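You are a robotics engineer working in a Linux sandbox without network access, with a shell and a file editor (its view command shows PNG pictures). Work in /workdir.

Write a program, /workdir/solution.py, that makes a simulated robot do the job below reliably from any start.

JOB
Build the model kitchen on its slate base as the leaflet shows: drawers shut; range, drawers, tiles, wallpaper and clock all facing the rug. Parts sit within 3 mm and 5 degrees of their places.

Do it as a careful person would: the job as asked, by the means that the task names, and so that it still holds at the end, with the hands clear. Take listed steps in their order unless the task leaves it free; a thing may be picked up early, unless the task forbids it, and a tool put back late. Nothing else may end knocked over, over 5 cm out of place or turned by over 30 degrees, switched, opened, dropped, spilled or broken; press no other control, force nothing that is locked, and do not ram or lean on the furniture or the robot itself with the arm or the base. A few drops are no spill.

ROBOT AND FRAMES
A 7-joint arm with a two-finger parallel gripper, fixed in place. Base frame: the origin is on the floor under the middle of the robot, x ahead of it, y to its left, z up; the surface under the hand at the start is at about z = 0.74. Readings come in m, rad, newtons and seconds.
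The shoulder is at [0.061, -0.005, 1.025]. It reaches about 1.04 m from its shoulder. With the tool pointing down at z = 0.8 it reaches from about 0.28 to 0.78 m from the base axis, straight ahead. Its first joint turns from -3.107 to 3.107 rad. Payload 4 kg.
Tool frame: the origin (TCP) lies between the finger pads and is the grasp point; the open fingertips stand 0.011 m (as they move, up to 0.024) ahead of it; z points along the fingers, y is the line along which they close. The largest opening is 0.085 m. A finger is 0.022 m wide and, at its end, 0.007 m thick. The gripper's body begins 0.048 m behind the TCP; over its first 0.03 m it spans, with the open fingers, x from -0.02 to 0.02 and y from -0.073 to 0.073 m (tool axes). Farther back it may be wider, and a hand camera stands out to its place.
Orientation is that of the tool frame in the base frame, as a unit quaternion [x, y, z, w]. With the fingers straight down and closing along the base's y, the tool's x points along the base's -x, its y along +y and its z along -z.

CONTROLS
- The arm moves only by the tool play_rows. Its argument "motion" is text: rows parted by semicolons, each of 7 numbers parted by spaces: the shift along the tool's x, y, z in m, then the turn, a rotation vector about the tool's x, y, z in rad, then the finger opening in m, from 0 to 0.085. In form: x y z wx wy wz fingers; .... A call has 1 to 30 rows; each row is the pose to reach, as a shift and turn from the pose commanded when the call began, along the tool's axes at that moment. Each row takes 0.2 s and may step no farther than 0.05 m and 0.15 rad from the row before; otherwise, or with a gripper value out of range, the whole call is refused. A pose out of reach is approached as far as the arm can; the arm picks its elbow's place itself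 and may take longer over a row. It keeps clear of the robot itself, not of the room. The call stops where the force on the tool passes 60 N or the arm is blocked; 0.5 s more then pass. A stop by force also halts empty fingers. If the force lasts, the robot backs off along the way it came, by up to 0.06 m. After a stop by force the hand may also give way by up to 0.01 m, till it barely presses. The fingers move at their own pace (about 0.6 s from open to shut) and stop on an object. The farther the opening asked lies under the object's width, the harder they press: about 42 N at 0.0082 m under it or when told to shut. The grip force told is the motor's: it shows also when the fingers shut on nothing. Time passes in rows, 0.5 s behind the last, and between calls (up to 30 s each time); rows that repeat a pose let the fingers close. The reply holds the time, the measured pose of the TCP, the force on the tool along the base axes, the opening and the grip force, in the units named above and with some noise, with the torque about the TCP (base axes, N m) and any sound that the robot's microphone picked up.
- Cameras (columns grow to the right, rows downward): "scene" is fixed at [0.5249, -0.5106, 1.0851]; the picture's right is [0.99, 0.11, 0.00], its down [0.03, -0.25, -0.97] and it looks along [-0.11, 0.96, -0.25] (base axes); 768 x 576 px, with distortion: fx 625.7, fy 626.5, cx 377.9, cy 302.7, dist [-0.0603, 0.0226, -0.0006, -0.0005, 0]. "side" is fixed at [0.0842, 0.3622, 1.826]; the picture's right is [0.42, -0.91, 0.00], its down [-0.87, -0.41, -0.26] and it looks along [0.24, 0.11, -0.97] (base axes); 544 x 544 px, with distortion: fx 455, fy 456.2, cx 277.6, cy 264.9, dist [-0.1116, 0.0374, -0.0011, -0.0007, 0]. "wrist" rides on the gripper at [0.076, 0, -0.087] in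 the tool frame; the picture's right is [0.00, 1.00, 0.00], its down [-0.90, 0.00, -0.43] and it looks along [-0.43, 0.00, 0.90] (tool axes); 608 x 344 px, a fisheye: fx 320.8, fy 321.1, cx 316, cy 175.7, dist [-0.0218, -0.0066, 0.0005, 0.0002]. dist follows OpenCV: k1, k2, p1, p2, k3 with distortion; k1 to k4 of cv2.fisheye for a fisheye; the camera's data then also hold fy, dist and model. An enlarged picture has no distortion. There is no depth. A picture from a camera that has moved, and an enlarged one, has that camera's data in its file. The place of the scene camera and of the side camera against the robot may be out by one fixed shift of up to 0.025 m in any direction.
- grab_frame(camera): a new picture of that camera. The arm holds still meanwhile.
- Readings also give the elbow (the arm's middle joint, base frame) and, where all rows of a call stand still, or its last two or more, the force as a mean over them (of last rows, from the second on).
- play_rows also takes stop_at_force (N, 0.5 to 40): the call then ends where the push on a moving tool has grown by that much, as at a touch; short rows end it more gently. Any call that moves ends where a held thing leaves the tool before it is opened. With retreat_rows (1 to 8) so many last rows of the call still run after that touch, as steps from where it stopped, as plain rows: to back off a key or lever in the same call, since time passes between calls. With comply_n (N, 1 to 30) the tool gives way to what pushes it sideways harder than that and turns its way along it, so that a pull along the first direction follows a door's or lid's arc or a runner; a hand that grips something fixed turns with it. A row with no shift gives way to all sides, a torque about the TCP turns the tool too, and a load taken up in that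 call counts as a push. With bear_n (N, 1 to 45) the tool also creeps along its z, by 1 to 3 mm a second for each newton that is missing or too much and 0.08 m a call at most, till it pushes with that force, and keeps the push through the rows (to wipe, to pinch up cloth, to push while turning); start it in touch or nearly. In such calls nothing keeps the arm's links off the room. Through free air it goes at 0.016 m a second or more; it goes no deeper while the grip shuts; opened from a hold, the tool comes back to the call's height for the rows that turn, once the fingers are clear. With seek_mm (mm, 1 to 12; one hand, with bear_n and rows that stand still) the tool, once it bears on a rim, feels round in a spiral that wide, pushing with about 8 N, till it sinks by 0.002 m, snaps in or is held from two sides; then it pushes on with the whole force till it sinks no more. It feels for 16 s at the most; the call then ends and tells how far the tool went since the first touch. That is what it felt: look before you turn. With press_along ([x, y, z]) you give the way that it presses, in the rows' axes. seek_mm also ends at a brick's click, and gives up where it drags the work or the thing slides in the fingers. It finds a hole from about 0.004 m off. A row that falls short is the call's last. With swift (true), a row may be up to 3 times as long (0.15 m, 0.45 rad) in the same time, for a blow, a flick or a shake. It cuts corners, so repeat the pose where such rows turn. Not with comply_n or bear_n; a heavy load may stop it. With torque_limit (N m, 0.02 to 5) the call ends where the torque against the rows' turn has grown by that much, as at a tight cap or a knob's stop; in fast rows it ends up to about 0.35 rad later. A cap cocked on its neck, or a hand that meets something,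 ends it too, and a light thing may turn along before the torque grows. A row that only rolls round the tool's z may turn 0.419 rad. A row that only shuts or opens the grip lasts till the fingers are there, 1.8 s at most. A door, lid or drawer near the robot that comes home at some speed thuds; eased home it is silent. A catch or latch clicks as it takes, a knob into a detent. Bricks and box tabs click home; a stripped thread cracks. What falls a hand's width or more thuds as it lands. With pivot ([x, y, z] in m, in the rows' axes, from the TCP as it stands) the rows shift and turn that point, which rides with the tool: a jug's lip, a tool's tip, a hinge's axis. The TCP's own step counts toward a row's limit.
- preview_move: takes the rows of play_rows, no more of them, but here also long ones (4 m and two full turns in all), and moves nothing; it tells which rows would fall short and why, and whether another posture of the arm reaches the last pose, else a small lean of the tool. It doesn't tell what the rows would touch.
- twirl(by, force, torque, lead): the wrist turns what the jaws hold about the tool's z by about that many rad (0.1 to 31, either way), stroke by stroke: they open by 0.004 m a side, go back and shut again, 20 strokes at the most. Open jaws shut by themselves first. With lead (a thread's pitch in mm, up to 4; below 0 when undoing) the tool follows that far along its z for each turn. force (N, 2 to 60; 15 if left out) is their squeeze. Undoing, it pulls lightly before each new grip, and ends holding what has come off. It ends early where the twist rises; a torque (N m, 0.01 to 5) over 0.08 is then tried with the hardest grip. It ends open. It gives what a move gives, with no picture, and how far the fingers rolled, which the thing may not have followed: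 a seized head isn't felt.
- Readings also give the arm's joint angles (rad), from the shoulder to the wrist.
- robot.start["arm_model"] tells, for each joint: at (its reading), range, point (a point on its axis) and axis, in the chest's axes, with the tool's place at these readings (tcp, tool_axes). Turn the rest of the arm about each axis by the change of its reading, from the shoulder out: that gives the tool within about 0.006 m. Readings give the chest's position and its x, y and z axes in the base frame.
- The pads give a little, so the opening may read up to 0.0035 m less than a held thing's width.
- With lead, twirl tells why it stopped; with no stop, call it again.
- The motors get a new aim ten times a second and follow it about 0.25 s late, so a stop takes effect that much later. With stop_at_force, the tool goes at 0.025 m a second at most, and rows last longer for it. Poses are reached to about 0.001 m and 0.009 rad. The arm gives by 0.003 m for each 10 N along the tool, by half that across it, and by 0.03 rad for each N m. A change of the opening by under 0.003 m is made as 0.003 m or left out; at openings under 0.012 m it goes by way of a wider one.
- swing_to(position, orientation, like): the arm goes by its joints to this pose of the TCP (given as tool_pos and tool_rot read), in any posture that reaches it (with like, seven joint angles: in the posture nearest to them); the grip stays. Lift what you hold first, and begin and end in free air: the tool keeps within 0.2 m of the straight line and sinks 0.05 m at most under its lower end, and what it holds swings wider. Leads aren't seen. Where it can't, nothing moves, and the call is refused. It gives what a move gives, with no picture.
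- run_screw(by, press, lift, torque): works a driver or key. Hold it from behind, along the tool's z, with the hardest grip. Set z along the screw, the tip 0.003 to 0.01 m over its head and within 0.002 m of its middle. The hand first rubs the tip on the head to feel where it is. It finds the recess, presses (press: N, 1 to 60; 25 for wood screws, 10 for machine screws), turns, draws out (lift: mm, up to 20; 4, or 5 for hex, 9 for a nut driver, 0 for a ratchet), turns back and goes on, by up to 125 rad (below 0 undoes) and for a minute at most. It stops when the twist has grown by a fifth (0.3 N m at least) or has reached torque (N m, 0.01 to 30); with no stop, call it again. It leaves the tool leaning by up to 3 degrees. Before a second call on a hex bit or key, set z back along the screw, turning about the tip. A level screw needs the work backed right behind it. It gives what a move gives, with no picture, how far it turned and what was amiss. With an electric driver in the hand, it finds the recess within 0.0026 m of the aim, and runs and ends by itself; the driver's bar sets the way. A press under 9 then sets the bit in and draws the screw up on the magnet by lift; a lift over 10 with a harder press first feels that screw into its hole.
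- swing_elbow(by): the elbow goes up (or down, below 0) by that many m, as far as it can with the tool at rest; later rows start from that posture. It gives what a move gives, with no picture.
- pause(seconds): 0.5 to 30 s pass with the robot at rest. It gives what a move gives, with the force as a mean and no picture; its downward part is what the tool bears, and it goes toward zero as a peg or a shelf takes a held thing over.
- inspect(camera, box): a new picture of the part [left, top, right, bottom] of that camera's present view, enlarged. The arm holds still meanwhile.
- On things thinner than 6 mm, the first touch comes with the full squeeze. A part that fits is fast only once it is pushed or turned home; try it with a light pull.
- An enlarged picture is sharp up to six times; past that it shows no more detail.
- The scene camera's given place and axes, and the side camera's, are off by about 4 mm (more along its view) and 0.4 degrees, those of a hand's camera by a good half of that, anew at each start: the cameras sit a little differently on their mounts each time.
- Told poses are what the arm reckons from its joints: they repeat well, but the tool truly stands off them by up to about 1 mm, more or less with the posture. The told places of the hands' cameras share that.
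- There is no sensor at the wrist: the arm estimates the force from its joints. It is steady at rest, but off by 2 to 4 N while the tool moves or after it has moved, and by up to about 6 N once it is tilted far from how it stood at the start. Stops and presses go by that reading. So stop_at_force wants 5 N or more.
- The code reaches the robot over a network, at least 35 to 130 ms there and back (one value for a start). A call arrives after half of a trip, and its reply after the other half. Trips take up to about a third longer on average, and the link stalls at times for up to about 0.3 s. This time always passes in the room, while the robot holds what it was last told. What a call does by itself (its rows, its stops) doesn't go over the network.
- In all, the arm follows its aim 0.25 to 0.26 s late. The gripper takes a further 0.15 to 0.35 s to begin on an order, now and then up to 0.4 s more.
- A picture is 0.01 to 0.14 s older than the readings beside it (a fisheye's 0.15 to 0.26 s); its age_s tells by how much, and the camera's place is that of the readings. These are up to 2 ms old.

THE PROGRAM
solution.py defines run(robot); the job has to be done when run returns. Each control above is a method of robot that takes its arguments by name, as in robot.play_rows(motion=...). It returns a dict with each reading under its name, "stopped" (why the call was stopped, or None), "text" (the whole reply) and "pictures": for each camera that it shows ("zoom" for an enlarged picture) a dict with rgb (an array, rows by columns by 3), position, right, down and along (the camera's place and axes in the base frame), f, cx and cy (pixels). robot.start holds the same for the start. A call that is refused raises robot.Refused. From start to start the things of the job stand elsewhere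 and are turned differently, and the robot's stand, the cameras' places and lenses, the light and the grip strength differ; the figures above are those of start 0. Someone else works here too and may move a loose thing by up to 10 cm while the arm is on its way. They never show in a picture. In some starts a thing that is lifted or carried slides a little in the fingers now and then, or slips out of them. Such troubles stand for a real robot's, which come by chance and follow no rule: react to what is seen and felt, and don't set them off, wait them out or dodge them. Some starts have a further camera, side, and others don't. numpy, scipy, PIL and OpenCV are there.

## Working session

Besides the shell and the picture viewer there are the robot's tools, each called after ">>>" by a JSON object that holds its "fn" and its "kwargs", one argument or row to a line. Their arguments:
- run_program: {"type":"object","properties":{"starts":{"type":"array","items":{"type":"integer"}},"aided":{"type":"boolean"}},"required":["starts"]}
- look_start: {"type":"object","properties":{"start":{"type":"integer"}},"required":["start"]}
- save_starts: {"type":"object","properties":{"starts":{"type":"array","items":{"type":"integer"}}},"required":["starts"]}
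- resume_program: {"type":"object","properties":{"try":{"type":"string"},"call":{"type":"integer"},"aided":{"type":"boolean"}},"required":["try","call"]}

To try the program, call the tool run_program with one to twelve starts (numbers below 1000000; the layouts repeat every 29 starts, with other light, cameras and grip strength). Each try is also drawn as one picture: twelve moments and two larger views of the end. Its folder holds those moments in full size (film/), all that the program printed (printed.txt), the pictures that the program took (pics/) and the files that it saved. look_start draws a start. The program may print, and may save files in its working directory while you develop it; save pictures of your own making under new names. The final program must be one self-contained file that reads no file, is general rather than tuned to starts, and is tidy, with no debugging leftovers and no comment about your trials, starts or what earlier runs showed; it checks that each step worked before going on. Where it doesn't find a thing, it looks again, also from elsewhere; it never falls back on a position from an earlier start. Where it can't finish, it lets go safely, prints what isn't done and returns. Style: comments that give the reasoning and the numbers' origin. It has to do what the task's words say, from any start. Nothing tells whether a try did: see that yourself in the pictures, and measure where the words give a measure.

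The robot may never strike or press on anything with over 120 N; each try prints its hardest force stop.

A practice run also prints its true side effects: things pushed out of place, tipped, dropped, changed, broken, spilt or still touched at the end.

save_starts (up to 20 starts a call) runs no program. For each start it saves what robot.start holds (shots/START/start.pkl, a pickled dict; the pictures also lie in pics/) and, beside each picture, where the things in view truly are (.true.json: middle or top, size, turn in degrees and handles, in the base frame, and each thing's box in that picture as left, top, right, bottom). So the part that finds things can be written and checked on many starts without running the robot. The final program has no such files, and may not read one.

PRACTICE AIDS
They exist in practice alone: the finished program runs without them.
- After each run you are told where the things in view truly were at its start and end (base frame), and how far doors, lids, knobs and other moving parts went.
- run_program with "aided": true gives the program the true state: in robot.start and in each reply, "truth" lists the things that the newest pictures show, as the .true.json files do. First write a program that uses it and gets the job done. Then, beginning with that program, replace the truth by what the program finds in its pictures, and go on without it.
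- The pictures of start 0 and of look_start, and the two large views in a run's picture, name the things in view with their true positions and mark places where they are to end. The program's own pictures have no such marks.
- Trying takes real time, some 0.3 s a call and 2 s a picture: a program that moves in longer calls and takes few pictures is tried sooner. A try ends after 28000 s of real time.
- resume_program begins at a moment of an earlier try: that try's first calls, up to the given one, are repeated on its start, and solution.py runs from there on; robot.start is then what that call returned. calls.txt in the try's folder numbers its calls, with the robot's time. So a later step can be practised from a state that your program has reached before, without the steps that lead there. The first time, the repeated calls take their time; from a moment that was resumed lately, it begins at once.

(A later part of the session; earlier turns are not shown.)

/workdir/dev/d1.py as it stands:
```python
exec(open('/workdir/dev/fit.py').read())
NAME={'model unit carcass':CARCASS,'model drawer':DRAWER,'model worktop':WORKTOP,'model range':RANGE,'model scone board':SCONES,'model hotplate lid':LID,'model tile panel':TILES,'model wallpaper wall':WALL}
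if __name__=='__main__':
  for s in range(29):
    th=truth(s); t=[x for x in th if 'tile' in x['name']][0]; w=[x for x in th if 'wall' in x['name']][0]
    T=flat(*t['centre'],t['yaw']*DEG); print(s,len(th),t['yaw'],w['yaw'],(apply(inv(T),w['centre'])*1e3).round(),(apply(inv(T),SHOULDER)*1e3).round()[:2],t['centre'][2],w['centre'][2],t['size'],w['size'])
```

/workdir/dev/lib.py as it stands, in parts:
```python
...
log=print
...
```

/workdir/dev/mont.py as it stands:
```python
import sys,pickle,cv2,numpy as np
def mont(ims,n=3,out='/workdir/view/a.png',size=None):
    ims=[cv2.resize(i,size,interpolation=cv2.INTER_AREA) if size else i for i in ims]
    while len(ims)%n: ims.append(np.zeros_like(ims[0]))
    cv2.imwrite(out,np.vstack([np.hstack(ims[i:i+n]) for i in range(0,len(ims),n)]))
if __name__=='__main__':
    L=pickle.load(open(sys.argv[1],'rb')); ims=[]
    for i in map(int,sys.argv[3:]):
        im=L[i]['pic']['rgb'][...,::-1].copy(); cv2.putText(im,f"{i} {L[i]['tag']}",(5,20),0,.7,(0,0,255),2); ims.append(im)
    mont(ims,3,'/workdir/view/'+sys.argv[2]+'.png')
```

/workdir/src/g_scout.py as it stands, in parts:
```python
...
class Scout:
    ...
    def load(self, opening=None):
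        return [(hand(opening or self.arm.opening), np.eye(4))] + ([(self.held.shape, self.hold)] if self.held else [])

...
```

```bash
cd /workdir && cat src/f_find.py src/g_scout.py src/h_grasp.py
```

```text
# ---------------------------------------------------------------- telling things in pictures

def best_views(shape, T, views, others, count):
    X = apply(T, shape.p[::1 + len(shape.p) // 40])
    worth = np.array([view.shows(X, others).mean() ** 2 * view.f / np.linalg.norm(view.eye - X.mean(0)) for view in views])
    return [views[k] for k in np.argsort(-worth)[:count] if worth[k] > 0.1 * worth.max()]


def level_slack(T, shift, yaw, rise=0.0):
    """Slack (see refine) of a thing that stays on a level surface, on whichever side it rests."""
    up = np.abs(T[2, :3])
    return np.r_[shift * np.sqrt(np.maximum(1 - up ** 2, 0)) + rise * up, yaw * up]


def overlaps(shape, T, others):
    """Whether its outline on the table runs into another thing's."""
    outline = cv2.convexHull(apply(T, shape.corners)[:, :2].astype(np.float32))
    for other, U in others:
        theirs = cv2.convexHull(apply(U, other.corners[other.corners @ U[2, :3] + U[2, 3] < TABLE + 0.04])[:, :2].astype(np.float32))
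        if theirs is not None and cv2.intersectConvexConvex(outline * 1000, theirs * 1000)[0] > 60:
            return True
    return False


def off_hue(kind, tones, table_tones):
    """How far tones are from this kind's hue, which is counted from the table's. Full sun washes hues out."""
    hue, seen, glare = kind.colour[1:], (tones - table_tones)[..., 1:], np.clip((tones[..., 0] - 4.9) / 0.4, 0, 1)
    depth = np.clip(seen @ hue / (hue @ hue + 1e-6), 0.75 - 0.55 * glare, 1.3)
    return np.maximum(np.linalg.norm(seen - depth[..., None] * hue, axis=-1) - 0.07 - 0.1 * glare, 0)


def off_colour(kind, T, views, table_tones, others):
    """How much the colour within the outline speaks against this kind; brightness counts against the table round it."""
    shape, random, offs = kind.shape, np.random.default_rng(0), []
    inside = apply(T, shape.middle + 0.75 * np.sqrt(random.random((60, 1))) * (random.choice(shape.p, 60) - shape.middle))
    outside = lathe([(shape.radius + 0.012, TABLE)], *apply(T, shape.middle)[:2])
    for view in views:
        spots = inside[view.shows(inside, others)], outside[view.shows(outside, [*others, (shape, T)])]
        if all(map(len, spots)):
            tones, table = (np.median(view.sample(view.tones, view.project(X))[:, 0], 0) for X in spots)
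            offs.append(0.6 * off_hue(kind, tones, table_tones) + 0.08 * np.clip(abs(tones[0] - table[0] - kind.colour[0]) - 0.35, 0, 1))
    return np.median(offs) if offs else 0.1


def sightings(kind, chart, table_tones, others, count, rest=None, facing=None):
    """Likely poses of that kind of thing on the chart, each with a grade from 0 to about 0.9."""
    shape, rest = kind.shape, kind.upright if rest is None else rest
    spins = kind.turns != ROUND or abs(rest[2, 2]) < 0.9
    width, depth, _ = np.ptp(apply(rest, shape.corners), axis=0)
    # From above a thing is easily taken the wrong way round, a nearly square one also sideways.
    ways = np.arange(0, 2 * np.pi, np.pi / 2 if abs(width - depth) < 0.15 * width else np.pi) if spins and kind.turns != 2 else [0]
    blur = min(width, depth, 0.04) / 4 / chart.cell
    handicap = 0.6 * off_hue(kind, cv2.GaussianBlur(np.where(chart.seen[..., None], chart.tones, table_tones), (0, 0), blur), table_tones)
    found = []
    for score, place in chart.candidates(shape, rest, 2 * np.pi / max(kind.turns, 1) * spins, handicap):
        poses = [place @ spin(EZ * way) @ rest for way in ways]
        poses = [T for T in poses if chart.covers(apply(T, shape.corners), 0.03) and not overlaps(shape, T, others)]
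        poses = [T for T in poses if facing is None or unit(facing - T[:3, 3]) @ T[:3, 1] < -0.2]
        views = best_views(shape, poses[0], chart.views, others, 3 if shape.radius < 0.1 else 6) if poses else []
        if not views:
            continue
        if shape.radius > 0.15:  # its long edges say little about where it stands along them
            shifts = [np.outer(spaced(0.09, 0.003), T[:3, 0]) for T in poses]
            poses = [moved(T, s[search(shape, [T], s, views, 0.003, others).argmax()]) for T, s in zip(poses, shifts)]
        T, share, _ = max((refine(shape, T, views, (4, 3, 2, 1.5, 1.2), level_slack(T, 5 * MM, 0.15 * spins), others) for T in poses),
                          key=lambda fit: fit.evidence)
        found.append(((score + share) / 2 - off_colour(kind, T, views, table_tones, others), T))
        NOTE.append((found[-1][0], score, share))  # DEV
        if len(found) == count:
            break
    return sorted(found, key=lambda sighting: -sighting[0])


# ---------------------------------------------------------------- moving about and taking stock

TALLEST = 1.015  # the leaflet's top is at 1.004
OVER_PARTS = TABLE + 0.09  # no loose part is higher than 77 mm
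SURE, LIKELY, POSSIBLE = 0.66, 0.5, 0.33  # grades: parts get 0.55 to 0.9, bare table and shadows under 0.45


def around(X, half, count=3):
    """A level square of points."""
    steps = np.linspace(-half, half, count)
    return X + np.array([(x, y, 0) for x in steps for y in steps])


class Scout:
    """Moves the hand through the free room, and finds out with its camera what stands where."""

    def __init__(self, robot):
        self.robot, self.arm, self.world = robot, Arm(robot), World()
        self.floor = TALLEST  # the hand stays above this between tasks
        self.held, self.hold = None, None  # the thing in the fingers and its pose in the tool frame
        self.base, self.table, self.table_tones = None, None, None

    def load(self, opening=None):
        return [(hand(opening or self.arm.opening), np.eye(4))] + ([(self.held.shape, self.hold)] if self.held else [])

    def move(self, poses, **options):
        if not self.arm.follow(poses, **options):
            log("STOP", self.arm.reply["joint angles"], joints(poses[-1]), polar(poses[-1]), apart(poses[-1], self.arm.tool))  # DEV
            raise Trouble(f"the arm stopped ({self.arm.stop})")

    def go(self, goal, floor=None):
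        for leg in self.world.route(self.arm.aim, goal, self.load(), floor or self.floor, [self.held]):
            self.move(leg)
            # The arm lets its elbow drift sideways, which would cost reach.
            if abs(self.arm.reply["joint angles"][2]) > 0.5:
                self.arm.note(self.robot.swing_elbow(by=0.2))

    def look(self, points, far, towards=EZ, half=1.0, but=()):
        self.go(self.world.viewpoint(points, far, towards, self.arm.aim, self.floor, but))
        return self.arm.picture(points.mean(0), half)

    def looks(self, wishes):
        """Takes those of the looks that the arm can get to."""
        views = []
        for wish in wishes:
            try:
                views.append(self.look(*wish))
            except Trouble as trouble:
                log("look skipped:", trouble)  # DEV
                continue
        return views

    def unfold(self, bearing):
        """Lifts the hand and brings the arm into the posture that joints() plans with."""
        self.arm.follow([moved(self.arm.aim, EZ * max(1.1 - self.arm.aim[2, 3], 0))])
        T = from_polar([bearing, 0.48, 1.1, 0, -0.3, 0])
        self.arm.note(self.robot.swing_to(position=T[:3, 3].tolist(), like=joints(T).tolist(),
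                                          orientation=Rotation.from_matrix(T[:3, :3]).as_quat().tolist()))
        self.arm.aim = T

    def find_base(self):
        """Looks for the base where the fixed camera is aimed, then ever farther to both sides."""
        scene = self.robot.start["pictures"]["scene"]
        bearing = polar(pose(scene["position"] + scene["along"] * (TABLE - scene["position"][2]) / scene["along"][2]))[0]
        self.world.things.append(Thing(Kind("scene camera", Shape([box(-80, 80, -80, 80, -350, 80)], step=20)), pose(scene["position"])))
        self.unfold(bearing)
        for offset in (0, 1.1, -1.1):
            middle = np.clip(bearing + offset, -2.4, 2.4)
            spots = [from_polar([middle + aside, 0.53, TABLE, 0, 0, 0]) for aside in (-0.45, 0, 0.45)]
            views = self.looks((around(T[:3, 3], 0.1), 0.4, EZ + 0.3 * T[:3, 0]) for T in spots)
            chart = Chart(views, flat(*SHOULDER, middle) @ flat(0.15, -0.6, 0), (0.7, 1.2), cell=2.5 * MM)
            for _, place in chart.candidates(BASE.shape, BASE.upright, 2 * np.pi, 0)[:2]:
                # The camera's mount is not known yet, so one view is fitted on its own, in all six ways.
                poses = [place @ spin(EZ * way) @ BASE.upright for way in (0, np.pi)]
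                view = best_views(BASE.shape, poses[0], views, (), 1)
                T, share, _ = max((refine(BASE.shape, T, view, (6, 5, 4, 3, 2, 1.5, 1.5), (0.01,) * 3 + (0.02, 0.02, 0.05)) for T in poses),
                                  key=lambda fit: fit.share)
                if share > 0.5:
                    return flat(*T[:2, 3], TABLE + BASE_HEIGHT, yaw_of(T)), views
        raise Trouble("the base was not found")

    def calibrate(self, B, views, gazes):
        """Adds views of the base from all sides, and works out from them where the camera truly sits on the hand."""
        for far, lean, side, roll in gazes:
            R = from_polar([polar(B)[0], 0, 0, side, -lean, roll])[:3, :3]
            T = pose(B[:3, 3] - R @ (CAMERA[:3, 3] + far * SIGHT), R)
            T = moved(T, EZ * max(self.floor + 0.015 - T[2, 3], 0))
            if joints(T) is not None and self.world.clearance([(hand(WIDE_OPEN), T)], 0.02) > CRUISE_MARGIN:
                self.go(T)
                views.append(self.arm.picture(B[:3, 3], 0.16))
        self.arm.mount[:], B, agreed = calibrate(BASE.shape, B, views)
        log("calibrated", agreed, self.arm.mount[:3, 3] / MM, turn_of(self.arm.mount) / DEG, B[:3, 3] / MM, yaw_of(B) / DEG)  # DEV
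        if agreed < 4:
            raise Trouble("the views of the base do not agree")
        return B

    def fence(self, name, inward, offset):
        self.world.fences[name] = self.base.T[:3, :3] @ inward, apply(self.base.T, -np.multiply(inward, offset))

    def take_stock(self):
        """Finds the tall things from high up, looks behind them, and then finds the loose parts."""
        B, views = self.find_base()
        self.base = self.world.add(BASE, self.calibrate(B, views, [(0.35, 0, 0, roll) for roll in (1.3, 2.6, -1.3, -2.6)]))
        B = pose((*self.base.T[:2, 3], TABLE), self.base.T[:3, :3])
        # The kit lies within half a metre of the base; the room beyond that is never looked at.
        self.fence("left", EX, 0.59)
        self.fence("right", -EX, 0.59)
        self.fence("back", -EY, 0.3)
        area = B @ flat(-0.6, -0.21, 0), (1.14, 0.62)
        row = (-0.45, -0.27, -0.09, 0.09, 0.27, 0.43)
        spots = [(x, -0.04, 0) for x in row] + [(x, 0.2, 0) for x in row[::-1]] + [(x, 0.22, 0.1) for x in (-0.3, -0.05, 0.25)]
        views += self.looks((around(apply(B, spot), 0.08), 0.36, EZ - 8 * spot[2] * B[:3, 1]) for spot in spots)
        chart = Chart(views, *area, self.world.bodies(), 2 * MM)
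        self.table_tones = np.median(chart.tones[chart.seen], 0)
        for kind in (FULL_RACK, LEAFLET):
            found = sightings(kind, chart, self.table_tones, self.world.bodies(), 6, facing=SHOULDER)
            log(kind.name, [(round(g, 2), apply(inv(B), T[:3, 3])[:2] / MM) for g, T in found])  # DEV
            if not found or found[0][0] < POSSIBLE:
                raise Trouble(f"the {kind.name} was not found")
            if kind is FULL_RACK:
                for part, T in {RACK: np.eye(4), **IN_RACK}.items():
                    self.world.add(part, found[0][1] @ T)
            else:  # its foot stands on the table, so the room's wall is no nearer than that
                self.fence("back", -EY, apply(inv(B) @ self.world.add(kind, found[0][1]).T, kind.shape.corners)[:, 1].max())
        self.floor = OVER_PARTS
        # Only views from another distance tell a shift of the camera from a tilt.
        self.base.T = self.calibrate(self.base.T, views, [(0.19, 0, 0, roll) for roll in (0, 1.4, 2.8, -1.4, -2.8)])
        views += self.look_behind(views, apply(B, [(x, y, 0.01) for x in np.arange(-0.48, 0.43, 0.02) for y in np.arange(-0.16, 0.39, 0.02)]))
        self.arm.tag = "examine"  # DEV
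        self.find(STOCK, Chart(views, *area, self.world.bodies()))
        for _ in range(2):
            if all(self.missing(kind) <= 0 for kind in STOCK if kind not in (NUT, HINGE)):
                break
            self.comb(STOCK, B @ flat(-0.52, -0.19, 0), (0.96, 0.58))
        # What things stand on is table, and a table is convex.
        feet = np.vstack([apply(T, shape.corners) for shape, T in self.world.bodies()])
        self.table = ConvexHull(feet[feet[:, 2] < TABLE + 0.01, :2]).equations

    def look_behind(self, views, points):
        """Further views of those points that fewer than two views show."""
        bodies, more = self.world.bodies(), []
        points = np.array([X for X in points if not overlaps(VASE.shape, pose(X), bodies)])
        shown = sum(view.shows(points, bodies, 20) & (np.linalg.norm(points - view.eye, axis=1) < 0.55) for view in views)
        for _ in range(6):
            missed = points[shown < 2]
            near = np.linalg.norm(missed[:, None] - missed, axis=2) < 0.09
            if not len(missed) or near.sum(1).max() < 6:
                break
            patch = missed[near[near.sum(1).argmax()]]
            aside = unit(self.world.random.normal(size=3))
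            for view in self.looks([(patch, 0.28, EZ + 0.3 * aside)]):
                more.append(view)
                shown = shown + view.shows(points, bodies, 20)
            shown = shown + 0.5 * (np.linalg.norm(points - patch.mean(0), axis=1) < 0.09)  # gives up on what stays hidden
        return more

    def comb(self, kinds, corner, size):
        """Searches an area with fresh views from close by, each from a side of its own."""
        xs, ys = (np.linspace(0, s, 2 * int(np.ceil(s / 0.17)) + 1)[1::2] for s in size)
        spots = [apply(corner, (x, y, 0.01)) for k, y in enumerate(ys) for x in xs[::1 - 2 * (k % 2)]]
        spots = [X for X in spots if not overlaps(VASE.shape, pose(X), [thing.body for thing in self.world.all(LEAFLET)])]
        views = self.looks((around(X, 0.07), 0.26, EZ + 0.25 * unit(self.world.random.normal(size=3))) for X in spots)
        self.find(kinds, Chart(views, corner @ flat(-0.03, -0.03, 0), np.add(size, 0.06), self.world.bodies(), 1.2 * MM))

    def missing(self, kind):
        return STOCK[kind] - len(self.world.all(kind))

    def find(self, kinds, chart):
        """Adds what is missing of these kinds to the world, after a closer look where there is doubt."""
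        for kind in kinds:
            if self.missing(kind) <= 0:
                continue
            for grade, T in sightings(kind, chart, self.table_tones, self.world.bodies(), self.missing(kind) + 4):
                if self.missing(kind) <= 0 or grade < POSSIBLE or overlaps(kind.shape, T, self.world.bodies()):
                    continue
                seen, first = kind, grade  # DEV
                seen = kind
                if kind in (NUT, HINGE):
                    if grade < 0.45:
                        continue
                elif grade < SURE or kind is LID:
                    grade, seen, T = self.examine(kind, T)
                log(f"{kind.name} {first:.2f} -> {seen.name} {grade:.2f}", apply(inv(self.base.T), T[:3, 3])[:2] / MM)  # DEV
                if grade > LIKELY or seen in (NUT, HINGE) and grade > 0.4:
                    self.world.add(seen, T)

    def examine(self, kind, T):
        """Looks at a doubtful find from close by; returns the grade, kind and pose that suit it best."""
        X, radius, bodies = apply(T, kind.shape.middle), kind.shape.radius, self.world.bodies()
        across = np.cross(EZ, unit(X - SHOULDER))
        views = self.looks((around(X, radius / 2), 0.2 + radius, EZ + side * across, radius + 0.04) for side in (-0.3, 0.3))
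        chart = Chart(views, pose(X - radius - 0.025), (2 * radius + 0.05,) * 2, bodies, MM)
        rivals = [rival for rival in STOCK if self.missing(rival) > 0 and 0.6 < rival.shape.radius / radius < 1.6]
        found = [(grade, rival, U) for rival in rivals for grade, U in sightings(rival, chart, self.table_tones, bodies, 2)]
        log("  rivals", [(r.name, round(g, 2)) for g, r, _ in sorted(found, key=lambda find: -find[0])[:3]])  # DEV
        return max(found, key=lambda find: find[0], default=(0, kind, T))


# ---------------------------------------------------------------- choosing a grasp

TIP_CLEARANCE = 1.8 * MM  # over what a part stands on; the tool truly stands up to 1 mm off its told pose
PAD_WIDTH, PAD_LENGTH, PAD_THICKNESS = 22 * MM, 37.5 * MM, 7 * MM


class Grasp(NamedTuple):
    cost: float
    G: np.ndarray  # the tool's pose in the part's frame
    axis: np.ndarray  # the part's axis that the pads close along
    width: float
    openings: tuple  # to come with, the roomiest first
    skew: float  # of the pads against the faces; the part turns by that once it is free to


def grasps(kind, ups, skews=(0,), pinches=None):
    """Ways to take a part that keep the fingertips off what it stands on; `ups` are the part's axes that point up."""
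    found = []
    for number, (axis, block) in enumerate(pinches or PINCHES[kind]):
        lo, hi = block.min(0) * MM, block.max(0) * MM
        middle, width = (lo + hi) / 2, (hi - lo) @ axis
        faces = np.array(list(itertools.product(*(np.linspace(a, b, 2 if k else 5) for a, b, k in zip(lo, hi, axis))))) - middle
        for pitch, skew in itertools.product(np.arange(-180, 180, 7.5) * DEG, skews):
            z = turn(axis * pitch) @ -EZ
            R = np.c_[np.cross(axis, z), axis, z] @ turn(EX * skew)
            lean = max(np.arccos(np.clip(-R[:, 2] @ up, -1, 1)) for up in ups)
            if lean > 61 * DEG:
                continue
            x, y, z = (faces @ R).T
            # A skewed hand dips one fingertip the deeper the wider it opens, so it opens only just enough.
            openings = tuple(min(w, WIDE_OPEN) for w in (np.ptp(y) + np.array([0.012, 0.006]) if skew else width + np.array([0.02, 0.009])))
            aside = np.arange(-12, 13) * MM
            depth = np.full(len(aside), z.max() + 3 * MM)
            for up in ups:
                ux, uy, uz = up @ R
                room = middle @ up - (kind.shape.corners @ up).min() - TIP_CLEARANCE - PAD_WIDTH / 2 * abs(ux)
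                depth = np.minimum(depth, (room + aside * ux - (openings[-1] / 2 + PAD_THICKNESS) * abs(uy)) / -uz)
            inside = np.minimum(PAD_WIDTH / 2 - np.abs(x - aside[:, None]), depth[:, None] - z)
            inside = np.clip(np.minimum(inside, PAD_LENGTH + z - depth[:, None]) / (3 * MM), 0, 1)
            cover = np.minimum(*(inside[:, faces @ axis * side > 0].mean(1) for side in (1, -1)))
            k = np.argmax(cover - 2 * np.abs(aside))
            if cover[k] > 0.15:
                G = pose(middle + R @ [aside[k], 0, depth[k] - fingertip(width)], R)
                cost = 0.6 * lean + 0.5 * (1 - cover[k]) + 0.12 * number + 2 * abs(skew)
                found += [Grasp(cost, G @ spin(EZ * flip), axis, width, openings, -skew if flip else skew) for flip in (0, np.pi)]
    return sorted(found, key=lambda grasp: grasp.cost)


def alike(kind, T):
    """The poses in which the thing looks just as it does in this one."""
    return [T @ spin(EZ * a) for a in np.linspace(0, 2 * np.pi, kind.turns or 24, endpoint=False)]


def strain(T):
    """How near the arm is to its limits there; infinite beyond them."""
    q = joints(T)
    if q is None:
        return np.inf
    return 0.05 * abs(q[6]) + 0.5 * max(abs(q[6]) - 2.6, 0) + 0.5 * max(0.7 - q[3], 0) + max(0.5 - q[5], 0) + max(0.2 - q[1], 0)


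class Plan(NamedTuple):
    cost: float
    grasp: Grasp
    source: np.ndarray  # the part's pose, turned to suit the grasp if it looks the same that way
    target: np.ndarray
    opening: float  # at the source
    release: float  # opening at the target


def easiest(world, thing, poses, grasp, openings, way):
    """Among these poses of the thing, the one where the grasp is easiest to make; `way` lists shifts that the hand comes by."""
    best = np.inf, None, None
    strains = [max(strain(moved(T @ grasp.G, shift)) for shift in (way[0], way[-1])) for T in poses]
    for k in np.argsort(strains):
        for number, opening in enumerate(openings):
            if strains[k] + 0.1 * number >= best[0]:
                break
            hands = [(hand(opening), moved(poses[k] @ grasp.G, shift)) for shift in way]
            if lowest(hands) < TABLE + MM or min(gap(*body, thing.shape, poses[k], MM) for body in hands) < MM:
                continue
            room = world.clearance(hands, 10 * MM, [thing])
            cost = strains[k] + 0.1 * number + 0.6 * (1 - room / (10 * MM))
            if room > 1.2 * MM and cost < best[0]:
                best = cost, poses[k], opening
    return best


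STRAIGHT_UP = np.outer([0, 0.012, 0.025, 0.04, 0.06, 0.085], EZ)


def plan_move(world, thing, source, target, options, way=STRAIGHT_UP):
    """The best of the grasps that suits both ends, or None."""
    best = None
    for grasp in options:
        if best and grasp.cost >= best.cost:
            break
        first = easiest(world, thing, alike(thing.kind, source), grasp, grasp.openings, STRAIGHT_UP)
        if first[1] is None or best and grasp.cost + first[0] >= best.cost:
            continue
        second = easiest(world, thing, alike(thing.kind, target), aligned(grasp), grasp.width + np.array([0.012, 0.006]), way)
        if second[1] is not None and not (best and grasp.cost + first[0] + second[0] >= best.cost):
            best = Plan(grasp.cost + first[0] + second[0], grasp, first[1], second[1], first[2], second[2])
    return best


def aligned(grasp):
    """The grasp as it is once the part has turned flat against the pads."""
    tip = pose(EZ * (fingertip(grasp.width) - 8 * MM))
    return grasp._replace(G=grasp.G @ tip @ spin(EX * -grasp.skew) @ inv(tip), skew=0.0)
```

```bash
cd /workdir && cat dev/head.py dev/lib.py solution.py dev/p1.py dev/fit.py; ls shots | head -40; ls runs/019_start12; cat runs/019_start12/log.txt | head -50
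```

```text
exec(open('/workdir/dev/lib.py').read())
START=int(os.getcwd().split('start')[-1]); LOG=open('log.txt','w'); ROBOT=[]
def log(*a):
    print(f"[{ROBOT[0].arm.reply['time_s']:.0f}]" if ROBOT else '',*a,file=LOG,flush=True)
def dump(b):
    pickle.dump(dict(pics=SAVED,M=b.arm.mount,B=b.base and b.base.T,things=[(t.kind.name,t.T,t.built) for t in b.world.things],fences=b.world.fences,tones=b.table_tones),open('log.pkl','wb'))
NAME={'model unit carcass':CARCASS,'model drawer':DRAWER,'model worktop':WORKTOP,'model range':RANGE,'model scone board':SCONES,'model hotplate lid':LID,'model tile panel':TILES,'model wallpaper wall':WALL}
def compare(b):
    out=[]
    for t in truth(START):
        k=NAME[t['name']]; c=np.array(t['centre'][:2]); m=min(b.world.all(k),key=lambda x:np.linalg.norm(x.centre[:2]-c),default=None)
        if m is None: out.append(k.name[:4]+' MISSING'); continue
        d=np.linalg.norm(m.centre[:2]-c)/MM; a=wrap((yaw_of(m.T)-t['yaw']*DEG)*k.turns)/max(k.turns,1)/DEG
        if d>2.5 or abs(a)>2: out.append(f"{k.name[:4]} {d:.1f}mm {a:.0f}deg")
    log('COMPARE',out)
import sys,pickle,glob,time,json,os,traceback
SAVED=[]; NOTE=[]; KNOWN={'time_s','tool_pos','tool_rot','wrist_force','ft_torque','opening','grasp_force','joint angles','elbow','chest position','chest axes','text','pictures','stopped','arm_model','truth','mean force',"joints allow a turn about the tool's z of"}
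log=print
for _f in sorted(glob.glob('/workdir/src/[a-z]_*.py')): exec(compile(open(_f).read(),_f,'exec'))
sys.path.insert(0,'/workdir/dev')
from mont import mont
np.set_printoptions(precision=2,suppress=True,linewidth=180)
def loadrun(d,M=None):
    L=pickle.load(open(d+'/log.pkl','rb')); M=np.eye(4) if M is None else M; V=[]
    for l in L['pics']: v=View(l['pic'],M,l['opening']); v.tag=l['tag']; V.append(v)
    return L,V
def untone(t):
    m,a,b=t[...,0],t[...,1]/1.5,t[...,2]; g=m-(a-b)/3
    return np.clip(np.exp(np.stack([g-b,g,g+a],-1))-12,0,255).astype(np.uint8)
def bright(im): return (255*(im/255.)**0.75).astype(np.uint8)
def draw(v,items,crop=True,size=608,m=20,dot=14):
    lo=np.zeros(2); hi=v.size*1.
    if crop:
        us=np.vstack([v.project(apply(T,s.corners)) for s,T in items]); lo=np.maximum(us.min(0)-m,0); hi=np.minimum(us.max(0)+m,v.size)
    k=size/max(max(hi-lo),10)
    im=bright(cv2.warpAffine(v.rgb[...,::-1],np.array([[k,0,-k*lo[0]],[0,k,-k*lo[1]]]),(size,size),flags=cv2.INTER_CUBIC)).copy()
    for n,(s,T) in enumerate(items):
        i=v.outline(s,T,items[:n]+items[n+1:])
        for u in (v.project(apply(T,s.p[i]))-lo)*k: cv2.circle(im,(int(u[0]*16),int(u[1]*16)),dot,(0,0,255),-1,cv2.LINE_AA,4)
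    return im
def truth(s):
    th={}
    for f in glob.glob(f'/workdir/shots/{s%29}/pics/*.true.json'):
        for t in json.load(open(f))['things']: th[(t['name'],*t['centre'])]=t
    return list(th.values())
exec(open('/workdir/dev/head.py').read())
def run(robot):
    b=Scout(robot); ROBOT.append(b)
    try:
        b.take_stock()
        compare(b); log('missing',[k.name for k in STOCK if b.missing(k)>0])
    except Exception: log(traceback.format_exc())
    dump(b)
exec(open('/workdir/dev/d4.py').read().split("\nif __name__")[0])
L,V,B0,TH=reload('runs/018_start12'); th0=truth(12)
SEATS={CARCASS:flat(-.097,.0153,0),DRAWER:flat(.097,.0153-.004-.015,.0097),WORKTOP:flat(.097,.013,.0686),RANGE:flat(0,.0132,0),SCONES:flat(-.042,.0134,.0708),LID:flat(.0452,.0134,.0708)}
for s in map(int,sys.argv[1:]):
    th=truth(s); W=World()
    tile=[t for t in th if 'tile' in t['name']][0]
    BB={0:(395.6,439,-45),5:(396.2,369.2,-45),12:(397.6,368,-45),16:(361.5,473.3,-45),10:(492,29,-90),11:(433,404,-45),13:(362,405,-45),23:(466,224,-45),7:(291,402,-45)}[s]
    B=flat(BB[0]*MM,BB[1]*MM,TABLE+BASE_HEIGHT,BB[2]*DEG); W.add(BASE,B); W.add(LEAFLET,B@flat(.11,.2,-BASE_HEIGHT))
    W.fences['back']=-B[:3,1],apply(B,(0,.395,0))
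    R=flat(*tile['centre'][:2],TABLE,tile['yaw']*DEG)
    for k,T in {RACK:np.eye(4),**IN_RACK}.items(): W.add(k,R@T)
    for t in th:
        if NAME[t['name']] in SEATS: W.add(NAME[t['name']],flat(*t['centre'][:2],TABLE,t['yaw']*DEG))
    out=[]
    for k in SEATS:
        for t in W.all(k):
            t0=time.time(); p=plan_move(W,t,t.T,B@SEATS[k],grasps(k,[EZ],pinches=PINCHES[k][:1] if k is DRAWER else None)); tag=''
            if not p: p=plan_move(W,t,t.T,B@flat(0,-.04,0),grasps(k,[EZ])); tag='any '
            if not p: p=plan_move(W,t,t.T,B@flat(0,-.04,0),grasps(k,[EZ],np.r_[-32:33:4]*DEG)); tag='skew '
            out.append(f"{k.name[:4]} r{polar(t.T)[1]:.2f} "+(f"{tag}c{p.cost:.2f} l{np.arccos(-p.grasp.G[2,2])/DEG:.0f} s{p.grasp.skew/DEG:.0f}" if p else 'NONE')+f" {time.time()-t0:.1f}s"); W.things.remove(t)
    print(s,' | '.join(out))
exec(open('/workdir/dev/lib.py').read())
from scipy.spatial import cKDTree
def fitall(items,M,reaches,free_mount=False,percam=0,verbose=True):
    """items: dicts with build(params)->Shape, par{}, free[], T, views, dof"""
    for reach in reaches:
        cols=0
        for it in items: it['c']=cols; cols+=len(it['dof'])+len(it['free'])
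        mc=cols; cols+=6*free_mount
        vs=list({id(v):v for it in items for v in it['views']}.values()); vc={id(v):cols+3*k for k,v in enumerate(vs)}
        if percam: cols+=3*len(vs)
        JJ=[];rr=[];ww=[]
        for it in items:
            s=it['shape']=it['build'](**it['par']); T=it['T']; tree=None; dP=[]
            for k in it['free']:
                s2=it['build'](**{**it['par'],k:it['par'][k]+0.01})
                j=cKDTree(np.c_[s2.p,unit(s2.span)**2*.001,(s2.n1+s2.n2)*.001]).query(np.c_[s.p,unit(s.span)**2*.001,(s.n1+s.n2)*.001])[1]
                d=(s2.p[j]-s.p)/0.01; e=unit(s.span); d-=e*np.sum(d*e,1)[:,None]; d[np.linalg.norm(d,axis=1)>0.005]=0; dP.append(d)
            for v in it['views']:
                i,X,n,r,w,l=v.match(s,T,reach*MM)
                J=np.zeros((len(i),cols)); c=it['c']
                J[:,c:c+len(it['dof'])]=np.c_[n,np.cross(X-T[:3,3],n)][:,it['dof']]
                for k,d in enumerate(dP): J[:,c+len(it['dof'])+k]=np.sum((d[i]@T[:3,:3].T)*n,1)
                if free_mount: J[:,mc:mc+6]=-np.c_[n@v.camera[:3,:3],np.cross(X-v.eye,n)@v.camera[:3,:3]]
                if percam: J[:,vc[id(v)]:vc[id(v)]+3]=-n
                JJ.append(J);rr.append(r);ww.append(w*l/MM/2)
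        J=np.vstack(JJ);r=np.concatenate(rr);w0=np.concatenate(ww); x=np.zeros(cols)
        pri=np.full(cols,1e-9); x0=np.zeros(cols)
        if percam:
            for v in vs: pri[vc[id(v)]:vc[id(v)]+3]=percam; x0[vc[id(v)]:vc[id(v)]+3]=-getattr(v,'off',np.zeros(3))
        for k in range(6):
            w=w0*tukey(r-J@x,reach*MM*(1.3-0.12*k)); x=np.linalg.solve(J.T@(J*w[:,None])+np.diag(pri),J.T@(w*r)+pri*x0)
        for it in items:
            c=it['c']; d=np.zeros(6); d[it['dof']]=x[c:c+len(it['dof'])]
            it['T']=pose(it['T'][:3,3]+d[:3],turn(d[3:])@it['T'][:3,:3])
            for k,nm in enumerate(it['free']): it['par'][nm]+=float(np.clip(x[c+len(it['dof'])+k],-reach,reach))
        if free_mount: M[:]=M@pose(x[mc:mc+3],turn(x[mc+3:mc+6]))
        if percam:
            for v in vs: d=x[vc[id(v)]:vc[id(v)]+3]; v.off=getattr(v,'off',np.zeros(3))+d; v.told[:3,3]+=d
    if verbose:
        print('rms',np.sqrt(np.sum(w*(r-J@x)**2)/w.sum())/MM,'inl',w.sum()/w0.sum(),'mount',M[:3,3]/MM,turn_of(M)/DEG)
        for it in items: it['shape']=it['build'](**it['par']); print(it['build'].__name__,it['T'][:3,3]/MM,round(yaw_of(it['T'])/DEG,2),{k:round(v,2) for k,v in it['par'].items() if k in it['free']})
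def grid(h,s,hz=0):
    g=spaced(h,s); return np.array([(x,y,z) for x in g for y in g for z in (spaced(hz,s) if hz else [0])])
def coarse(shape,T,views,h=0.012,yaws=(0,),step=0.001):
    sh=grid(h,step); ps=[T@spin(EZ*a*DEG) for a in yaws]; sc=search(shape,ps,sh,views,step)
    k,j=np.unravel_index(sc.argmax(),sc.shape); return moved(ps[k],sh[j]),sc.max()

def calrun(d):
    M=np.eye(4); L,V=loadrun(d,M); B=flat(*L['B'][:2,3],TABLE+BASE_HEIGHT,yaw_of(L['B']))
    M[:],B,n=calibrate(base_shape(),B,[v for v in V if v.tag in('cal','find')]); return V,M,B,n
0
1
10
11
12
13
14
15
16
17
18
19
2
20
21
22
23
24
25
26
27
28
3
4
5
6
7
8
9
calls.txt
film
film.png
log.txt
printed.txt
solution.py
time_s: 218.4
tool_pos: [0.3967, 0.4377, 0.8673]
tool_rot: [0.568, 0.808, 0.116, -0.105]
wrist_force: [0.7, 0.4, -1.0]
ft_torque: [-0.06, 0.09, -0.02]
opening: 0.0853
grasp_force: 0.0
joint angles: [0.552, 0.667, -0.353, 1.628, -0.04, 0.675, 1.133]
elbow: [0.283, 0.1309, 1.3569]
joints allow a turn about the tool's z of: [5.061, -2.793]
chest position: [-0.0001, 0.0, 1.0249]
chest axes: [[1.0, 0.0001, 0.0], [-0.0001, 1.0, 0.0], [0.0, 0.0, 1.0]]
```

View /workdir/start0/pics/000_scene.png

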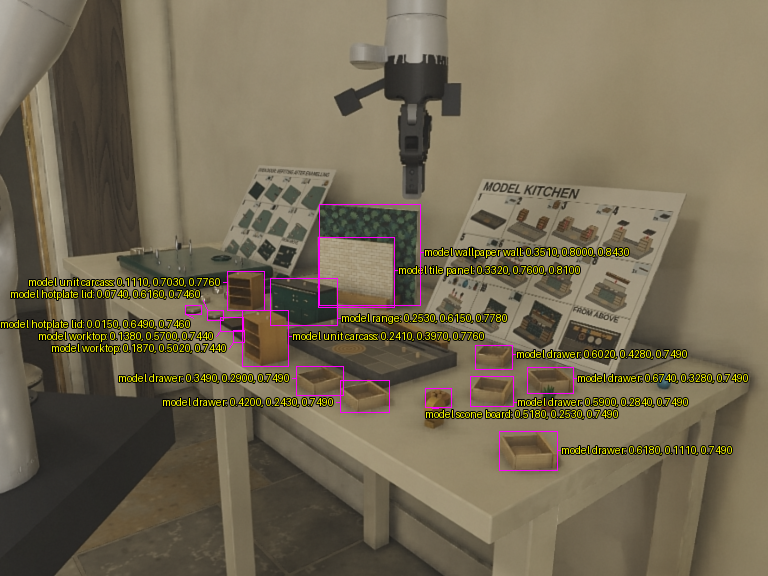

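```bash
cd /workdir && ls -la view pics | head -100; cat dev/d4.py; cat shots/0/pics/*scene*.true.json | head -60; cat runs/018_start12/calls.txt | tail -8
```

```text
pics:
total 8
drwxr-xr-x 2 agent agent 4096 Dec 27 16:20 .
drwxr-xr-x 9 agent agent 4096 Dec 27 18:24 ..

view:
total 21496
drwxr-xr-x 2 agent agent    4096 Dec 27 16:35 .
drwxr-xr-x 9 agent agent    4096 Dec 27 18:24 ..
-rw-r--r-- 1 agent agent 2462293 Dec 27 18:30 a.png
-rw-r--r-- 1 agent agent 3102245 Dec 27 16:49 b.png
-rw-r--r-- 1 agent agent 3405941 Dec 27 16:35 c.png
-rw-r--r-- 1 agent agent 2805385 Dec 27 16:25 side0.png
-rw-r--r-- 1 agent agent 2760553 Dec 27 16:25 side1.png
-rw-r--r-- 1 agent agent 2583335 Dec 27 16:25 side2.png
-rw-r--r-- 1 agent agent 2695066 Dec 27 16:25 side3.png
-rw-r--r-- 1 agent agent 2177515 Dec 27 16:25 side4.png
exec(open('/workdir/dev/d1.py').read().split("if __name__")[0])
def reload(d):
    L=pickle.load(open(d+'/log.pkl','rb')); V=[]
    for l in L['pics']: v=View(l['pic'],L['M'],l['opening']); v.tag=l['tag']; v.l=l; V.append(v)
    K={k.name:k for k in globals().values() if isinstance(k,Kind)}
    return L,V,L['B'],[(K[n],T) for n,T,_ in L['things'] if n in K]
if __name__=='__main__':
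    L,V,B,TH=reload(sys.argv[1]); ims=[]; bodies=[(k.shape,T) for k,T in TH]
    for k,T in TH:
        if k in(LEAFLET,):
            for v in best_views(k.shape,T,V[:27],[b for b in bodies if b[1] is not T],3): ims.append(draw(v,[(k.shape,T)],size=450))
    T=[T for k,T in TH if k is RACK][0]
    for v in best_views(FULL_RACK.shape,T,V[:27],[],3): ims.append(draw(v,[(FULL_RACK.shape,T)],size=450))
    for kk in (NUT,LID,PLANT,VASE,CLOCK,RANGE):
        T=[T for k,T in TH if k is kk][-1]
        ims.append(draw(best_views(kk.shape,T,V,[],1)[0],[(kk.shape,T)],size=450,m=50))
    mont(ims,4)
{"time_s": 0.0, "things": [{"name": "model range", "centre": [0.253, 0.615, 0.778], "size": [0.133, 0.051, 0.077], "yaw": -35.0, "tilt": 0, "foot_top_z": [0.74, 0.817], "box": [270, 278, 337, 325]}, {"name": "model hotplate lid", "centre": [0.015, 0.649, 0.746], "size": [0.031, 0.031, 0.011], "yaw": 38.0, "tilt": 0, "foot_top_z": [0.74, 0.751], "box": [185, 305, 201, 314]}, {"name": "model hotplate lid", "centre": [0.074, 0.616, 0.746], "size": [0.031, 0.031, 0.011], "yaw": 36.0, "tilt": 0, "foot_top_z": [0.74, 0.751], "box": [207, 310, 223, 320]}, {"name": "model scone board", "centre": [0.518, 0.253, 0.749], "size": [0.034, 0.034, 0.018], "yaw": -68.0, "tilt": 0, "foot_top_z": [0.74, 0.758], "box": [425, 388, 451, 407]}, {"name": "model unit carcass", "centre": [0.241, 0.397, 0.776], "size": [0.058, 0.047, 0.073], "yaw": -46.0, "tilt": 0, "foot_top_z": [0.74, 0.813], "box": [242, 310, 288, 366]}, {"name": "model worktop", "centre": [0.138, 0.57, 0.744], "size": [0.058, 0.051, 0.008], "yaw": -47.0, "tilt": 0, "foot_top_z": [0.74, 0.748], "box": [220, 317, 243, 331]}, {"name": "model drawer", "centre": [0.59, 0.284, 0.749], "size": [0.055, 0.047, 0.018], "yaw": 74.0, "tilt": 0, "foot_top_z":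 [0.74, 0.758], "box": [470, 376, 513, 406]}, {"name": "model drawer", "centre": [0.618, 0.111, 0.749], "size": [0.055, 0.047, 0.018], "yaw": 102.0, "tilt": 0, "foot_top_z": [0.74, 0.758], "box": [499, 431, 557, 470]}, {"name": "model drawer", "centre": [0.42, 0.243, 0.749], "size": [0.055, 0.047, 0.018], "yaw": 126.0, "tilt": 0, "foot_top_z": [0.74, 0.758], "box": [340, 380, 389, 412]}, {"name": "model unit carcass", "centre": [0.111, 0.703, 0.776], "size": [0.058, 0.047, 0.073], "yaw": -15.0, "tilt": 0, "foot_top_z": [0.74, 0.813], "box": [227, 271, 264, 310]}, {"name": "model worktop", "centre": [0.187, 0.502, 0.744], "size": [0.058, 0.051, 0.008], "yaw": -49.0, "tilt": 0, "foot_top_z": [0.74, 0.748], "box": [233, 330, 244, 342]}, {"name": "model drawer", "centre": [0.349, 0.29, 0.749], "size": [0.055, 0.047, 0.018], "yaw": 132.0, "tilt": 0, "foot_top_z": [0.74, 0.758], "box": [296, 366, 343, 395]}, {"name": "model drawer", "centre": [0.674, 0.328, 0.749], "size": [0.055, 0.047, 0.018], "yaw": 104.0, "tilt": 0, "foot_top_z": [0.74, 0.758], "box": [527, 367, 573, 393]}, {"name": "model drawer", "centre": [0.602, 0.428, 0.749], "size": [0.055, 0.047, 0.018], "yaw": 71.0, "tilt": 0, "foot_top_z": [0.74, 0.758], "box": [475, 345, 512, 369]}, {"name": "model tile panel", "centre": [0.332, 0.76, 0.81], "size": [0.19, 0.006, 0.131], "yaw": -26.0, "tilt": 0, "foot_top_z": [0.745, 0.876], "box": [318, 237, 394, 307]}, {"name": "model wallpaper wall", "centre": [0.351, 0.8, 0.843], "size": [0.25, 0.007, 0.196], "yaw": -26.0, "tilt": 2, "foot_top_z": [0.745, 0.941], "box": [319, 204, 420, 305]}]}130 224.0 s inspect
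131 226.2 s play_rows
132 227.7 s swing_elbow
133 228.8 s pause
134 228.8 s inspect
135 231.5 s play_rows
136 232.5 s pause
137 232.6 s inspect
```

```bash
cd /workdir && cat dev/mont.py; cat > dev/v1.py <<'E'
exec(open('/workdir/dev/lib.py').read())
L=pickle.load(open('runs/005_start0/log.pkl','rb'))
print(type(L), len(L))
try:
    print([ (i,l.get('tag')) for i,l in enumerate(L)])
except Exception as e: print(e, L.keys())
E
python3 dev/v1.py 2>&1 | tail -5
```

```text
import sys,pickle,cv2,numpy as np
def mont(ims,n=3,out='/workdir/view/a.png',size=None):
    ims=[cv2.resize(i,size,interpolation=cv2.INTER_AREA) if size else i for i in ims]
    while len(ims)%n: ims.append(np.zeros_like(ims[0]))
    cv2.imwrite(out,np.vstack([np.hstack(ims[i:i+n]) for i in range(0,len(ims),n)]))
if __name__=='__main__':
    L=pickle.load(open(sys.argv[1],'rb')); ims=[]
    for i in map(int,sys.argv[3:]):
        im=L[i]['pic']['rgb'][...,::-1].copy(); cv2.putText(im,f"{i} {L[i]['tag']}",(5,20),0,.7,(0,0,255),2); ims.append(im)
    mont(ims,3,'/workdir/view/'+sys.argv[2]+'.png')
<class 'list'> 32
[(0, 'base'), (1, 'base'), (2, 'base'), (3, 'basez'), (4, 'basez'), (5, 'basez'), (6, 'carc'), (7, 'carc'), (8, 'carc2'), (9, 'drawer'), (10, 'drawer'), (11, 'drawer'), (12, 'drawer'), (13, 'worktop'), (14, 'worktop'), (15, 'range'), (16, 'range'), (17, 'lid'), (18, 'scone'), (19, 'clock'), (20, 'clock'), (21, 'clock'), (22, 'plant'), (23, 'plant'), (24, 'vase'), (25, 'vase'), (26, 'mantel'), (27, 'mantel'), (28, 'mantel'), (29, 'rack'), (30, 'rack'), (31, 'rack')]
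```

```bash
cd /workdir && python3 dev/mont.py runs/005_start0/log.pkl a 0 3 6 9 15 19 22 24 26 && ls runs/004_start0/pics runs/003_start0/pics | head -60
```

```text
runs/003_start0/pics:
000_scene.json
000_scene.png
000_side.json
000_side.png
000_wrist.json
000_wrist.png
001_zoom.json
001_zoom.png
002_zoom.json
002_zoom.png
003_zoom.json
003_zoom.png
004_zoom.json
004_zoom.png
005_zoom.json
005_zoom.png
006_zoom.json
006_zoom.png
007_zoom.json
007_zoom.png
008_zoom.json
008_zoom.png
009_zoom.json
009_zoom.png
010_zoom.json
010_zoom.png
011_zoom.json
011_zoom.png
012_zoom.json
012_zoom.png
013_zoom.json
013_zoom.png

runs/004_start0/pics:
000_scene.json
000_scene.png
000_side.json
000_side.png
000_wrist.json
000_wrist.png
001_wrist.json
001_wrist.png
002_zoom.json
002_zoom.png
003_zoom.json
003_zoom.png
004_zoom.json
004_zoom.png
005_zoom.json
005_zoom.png
008_zoom.json
008_zoom.png
```

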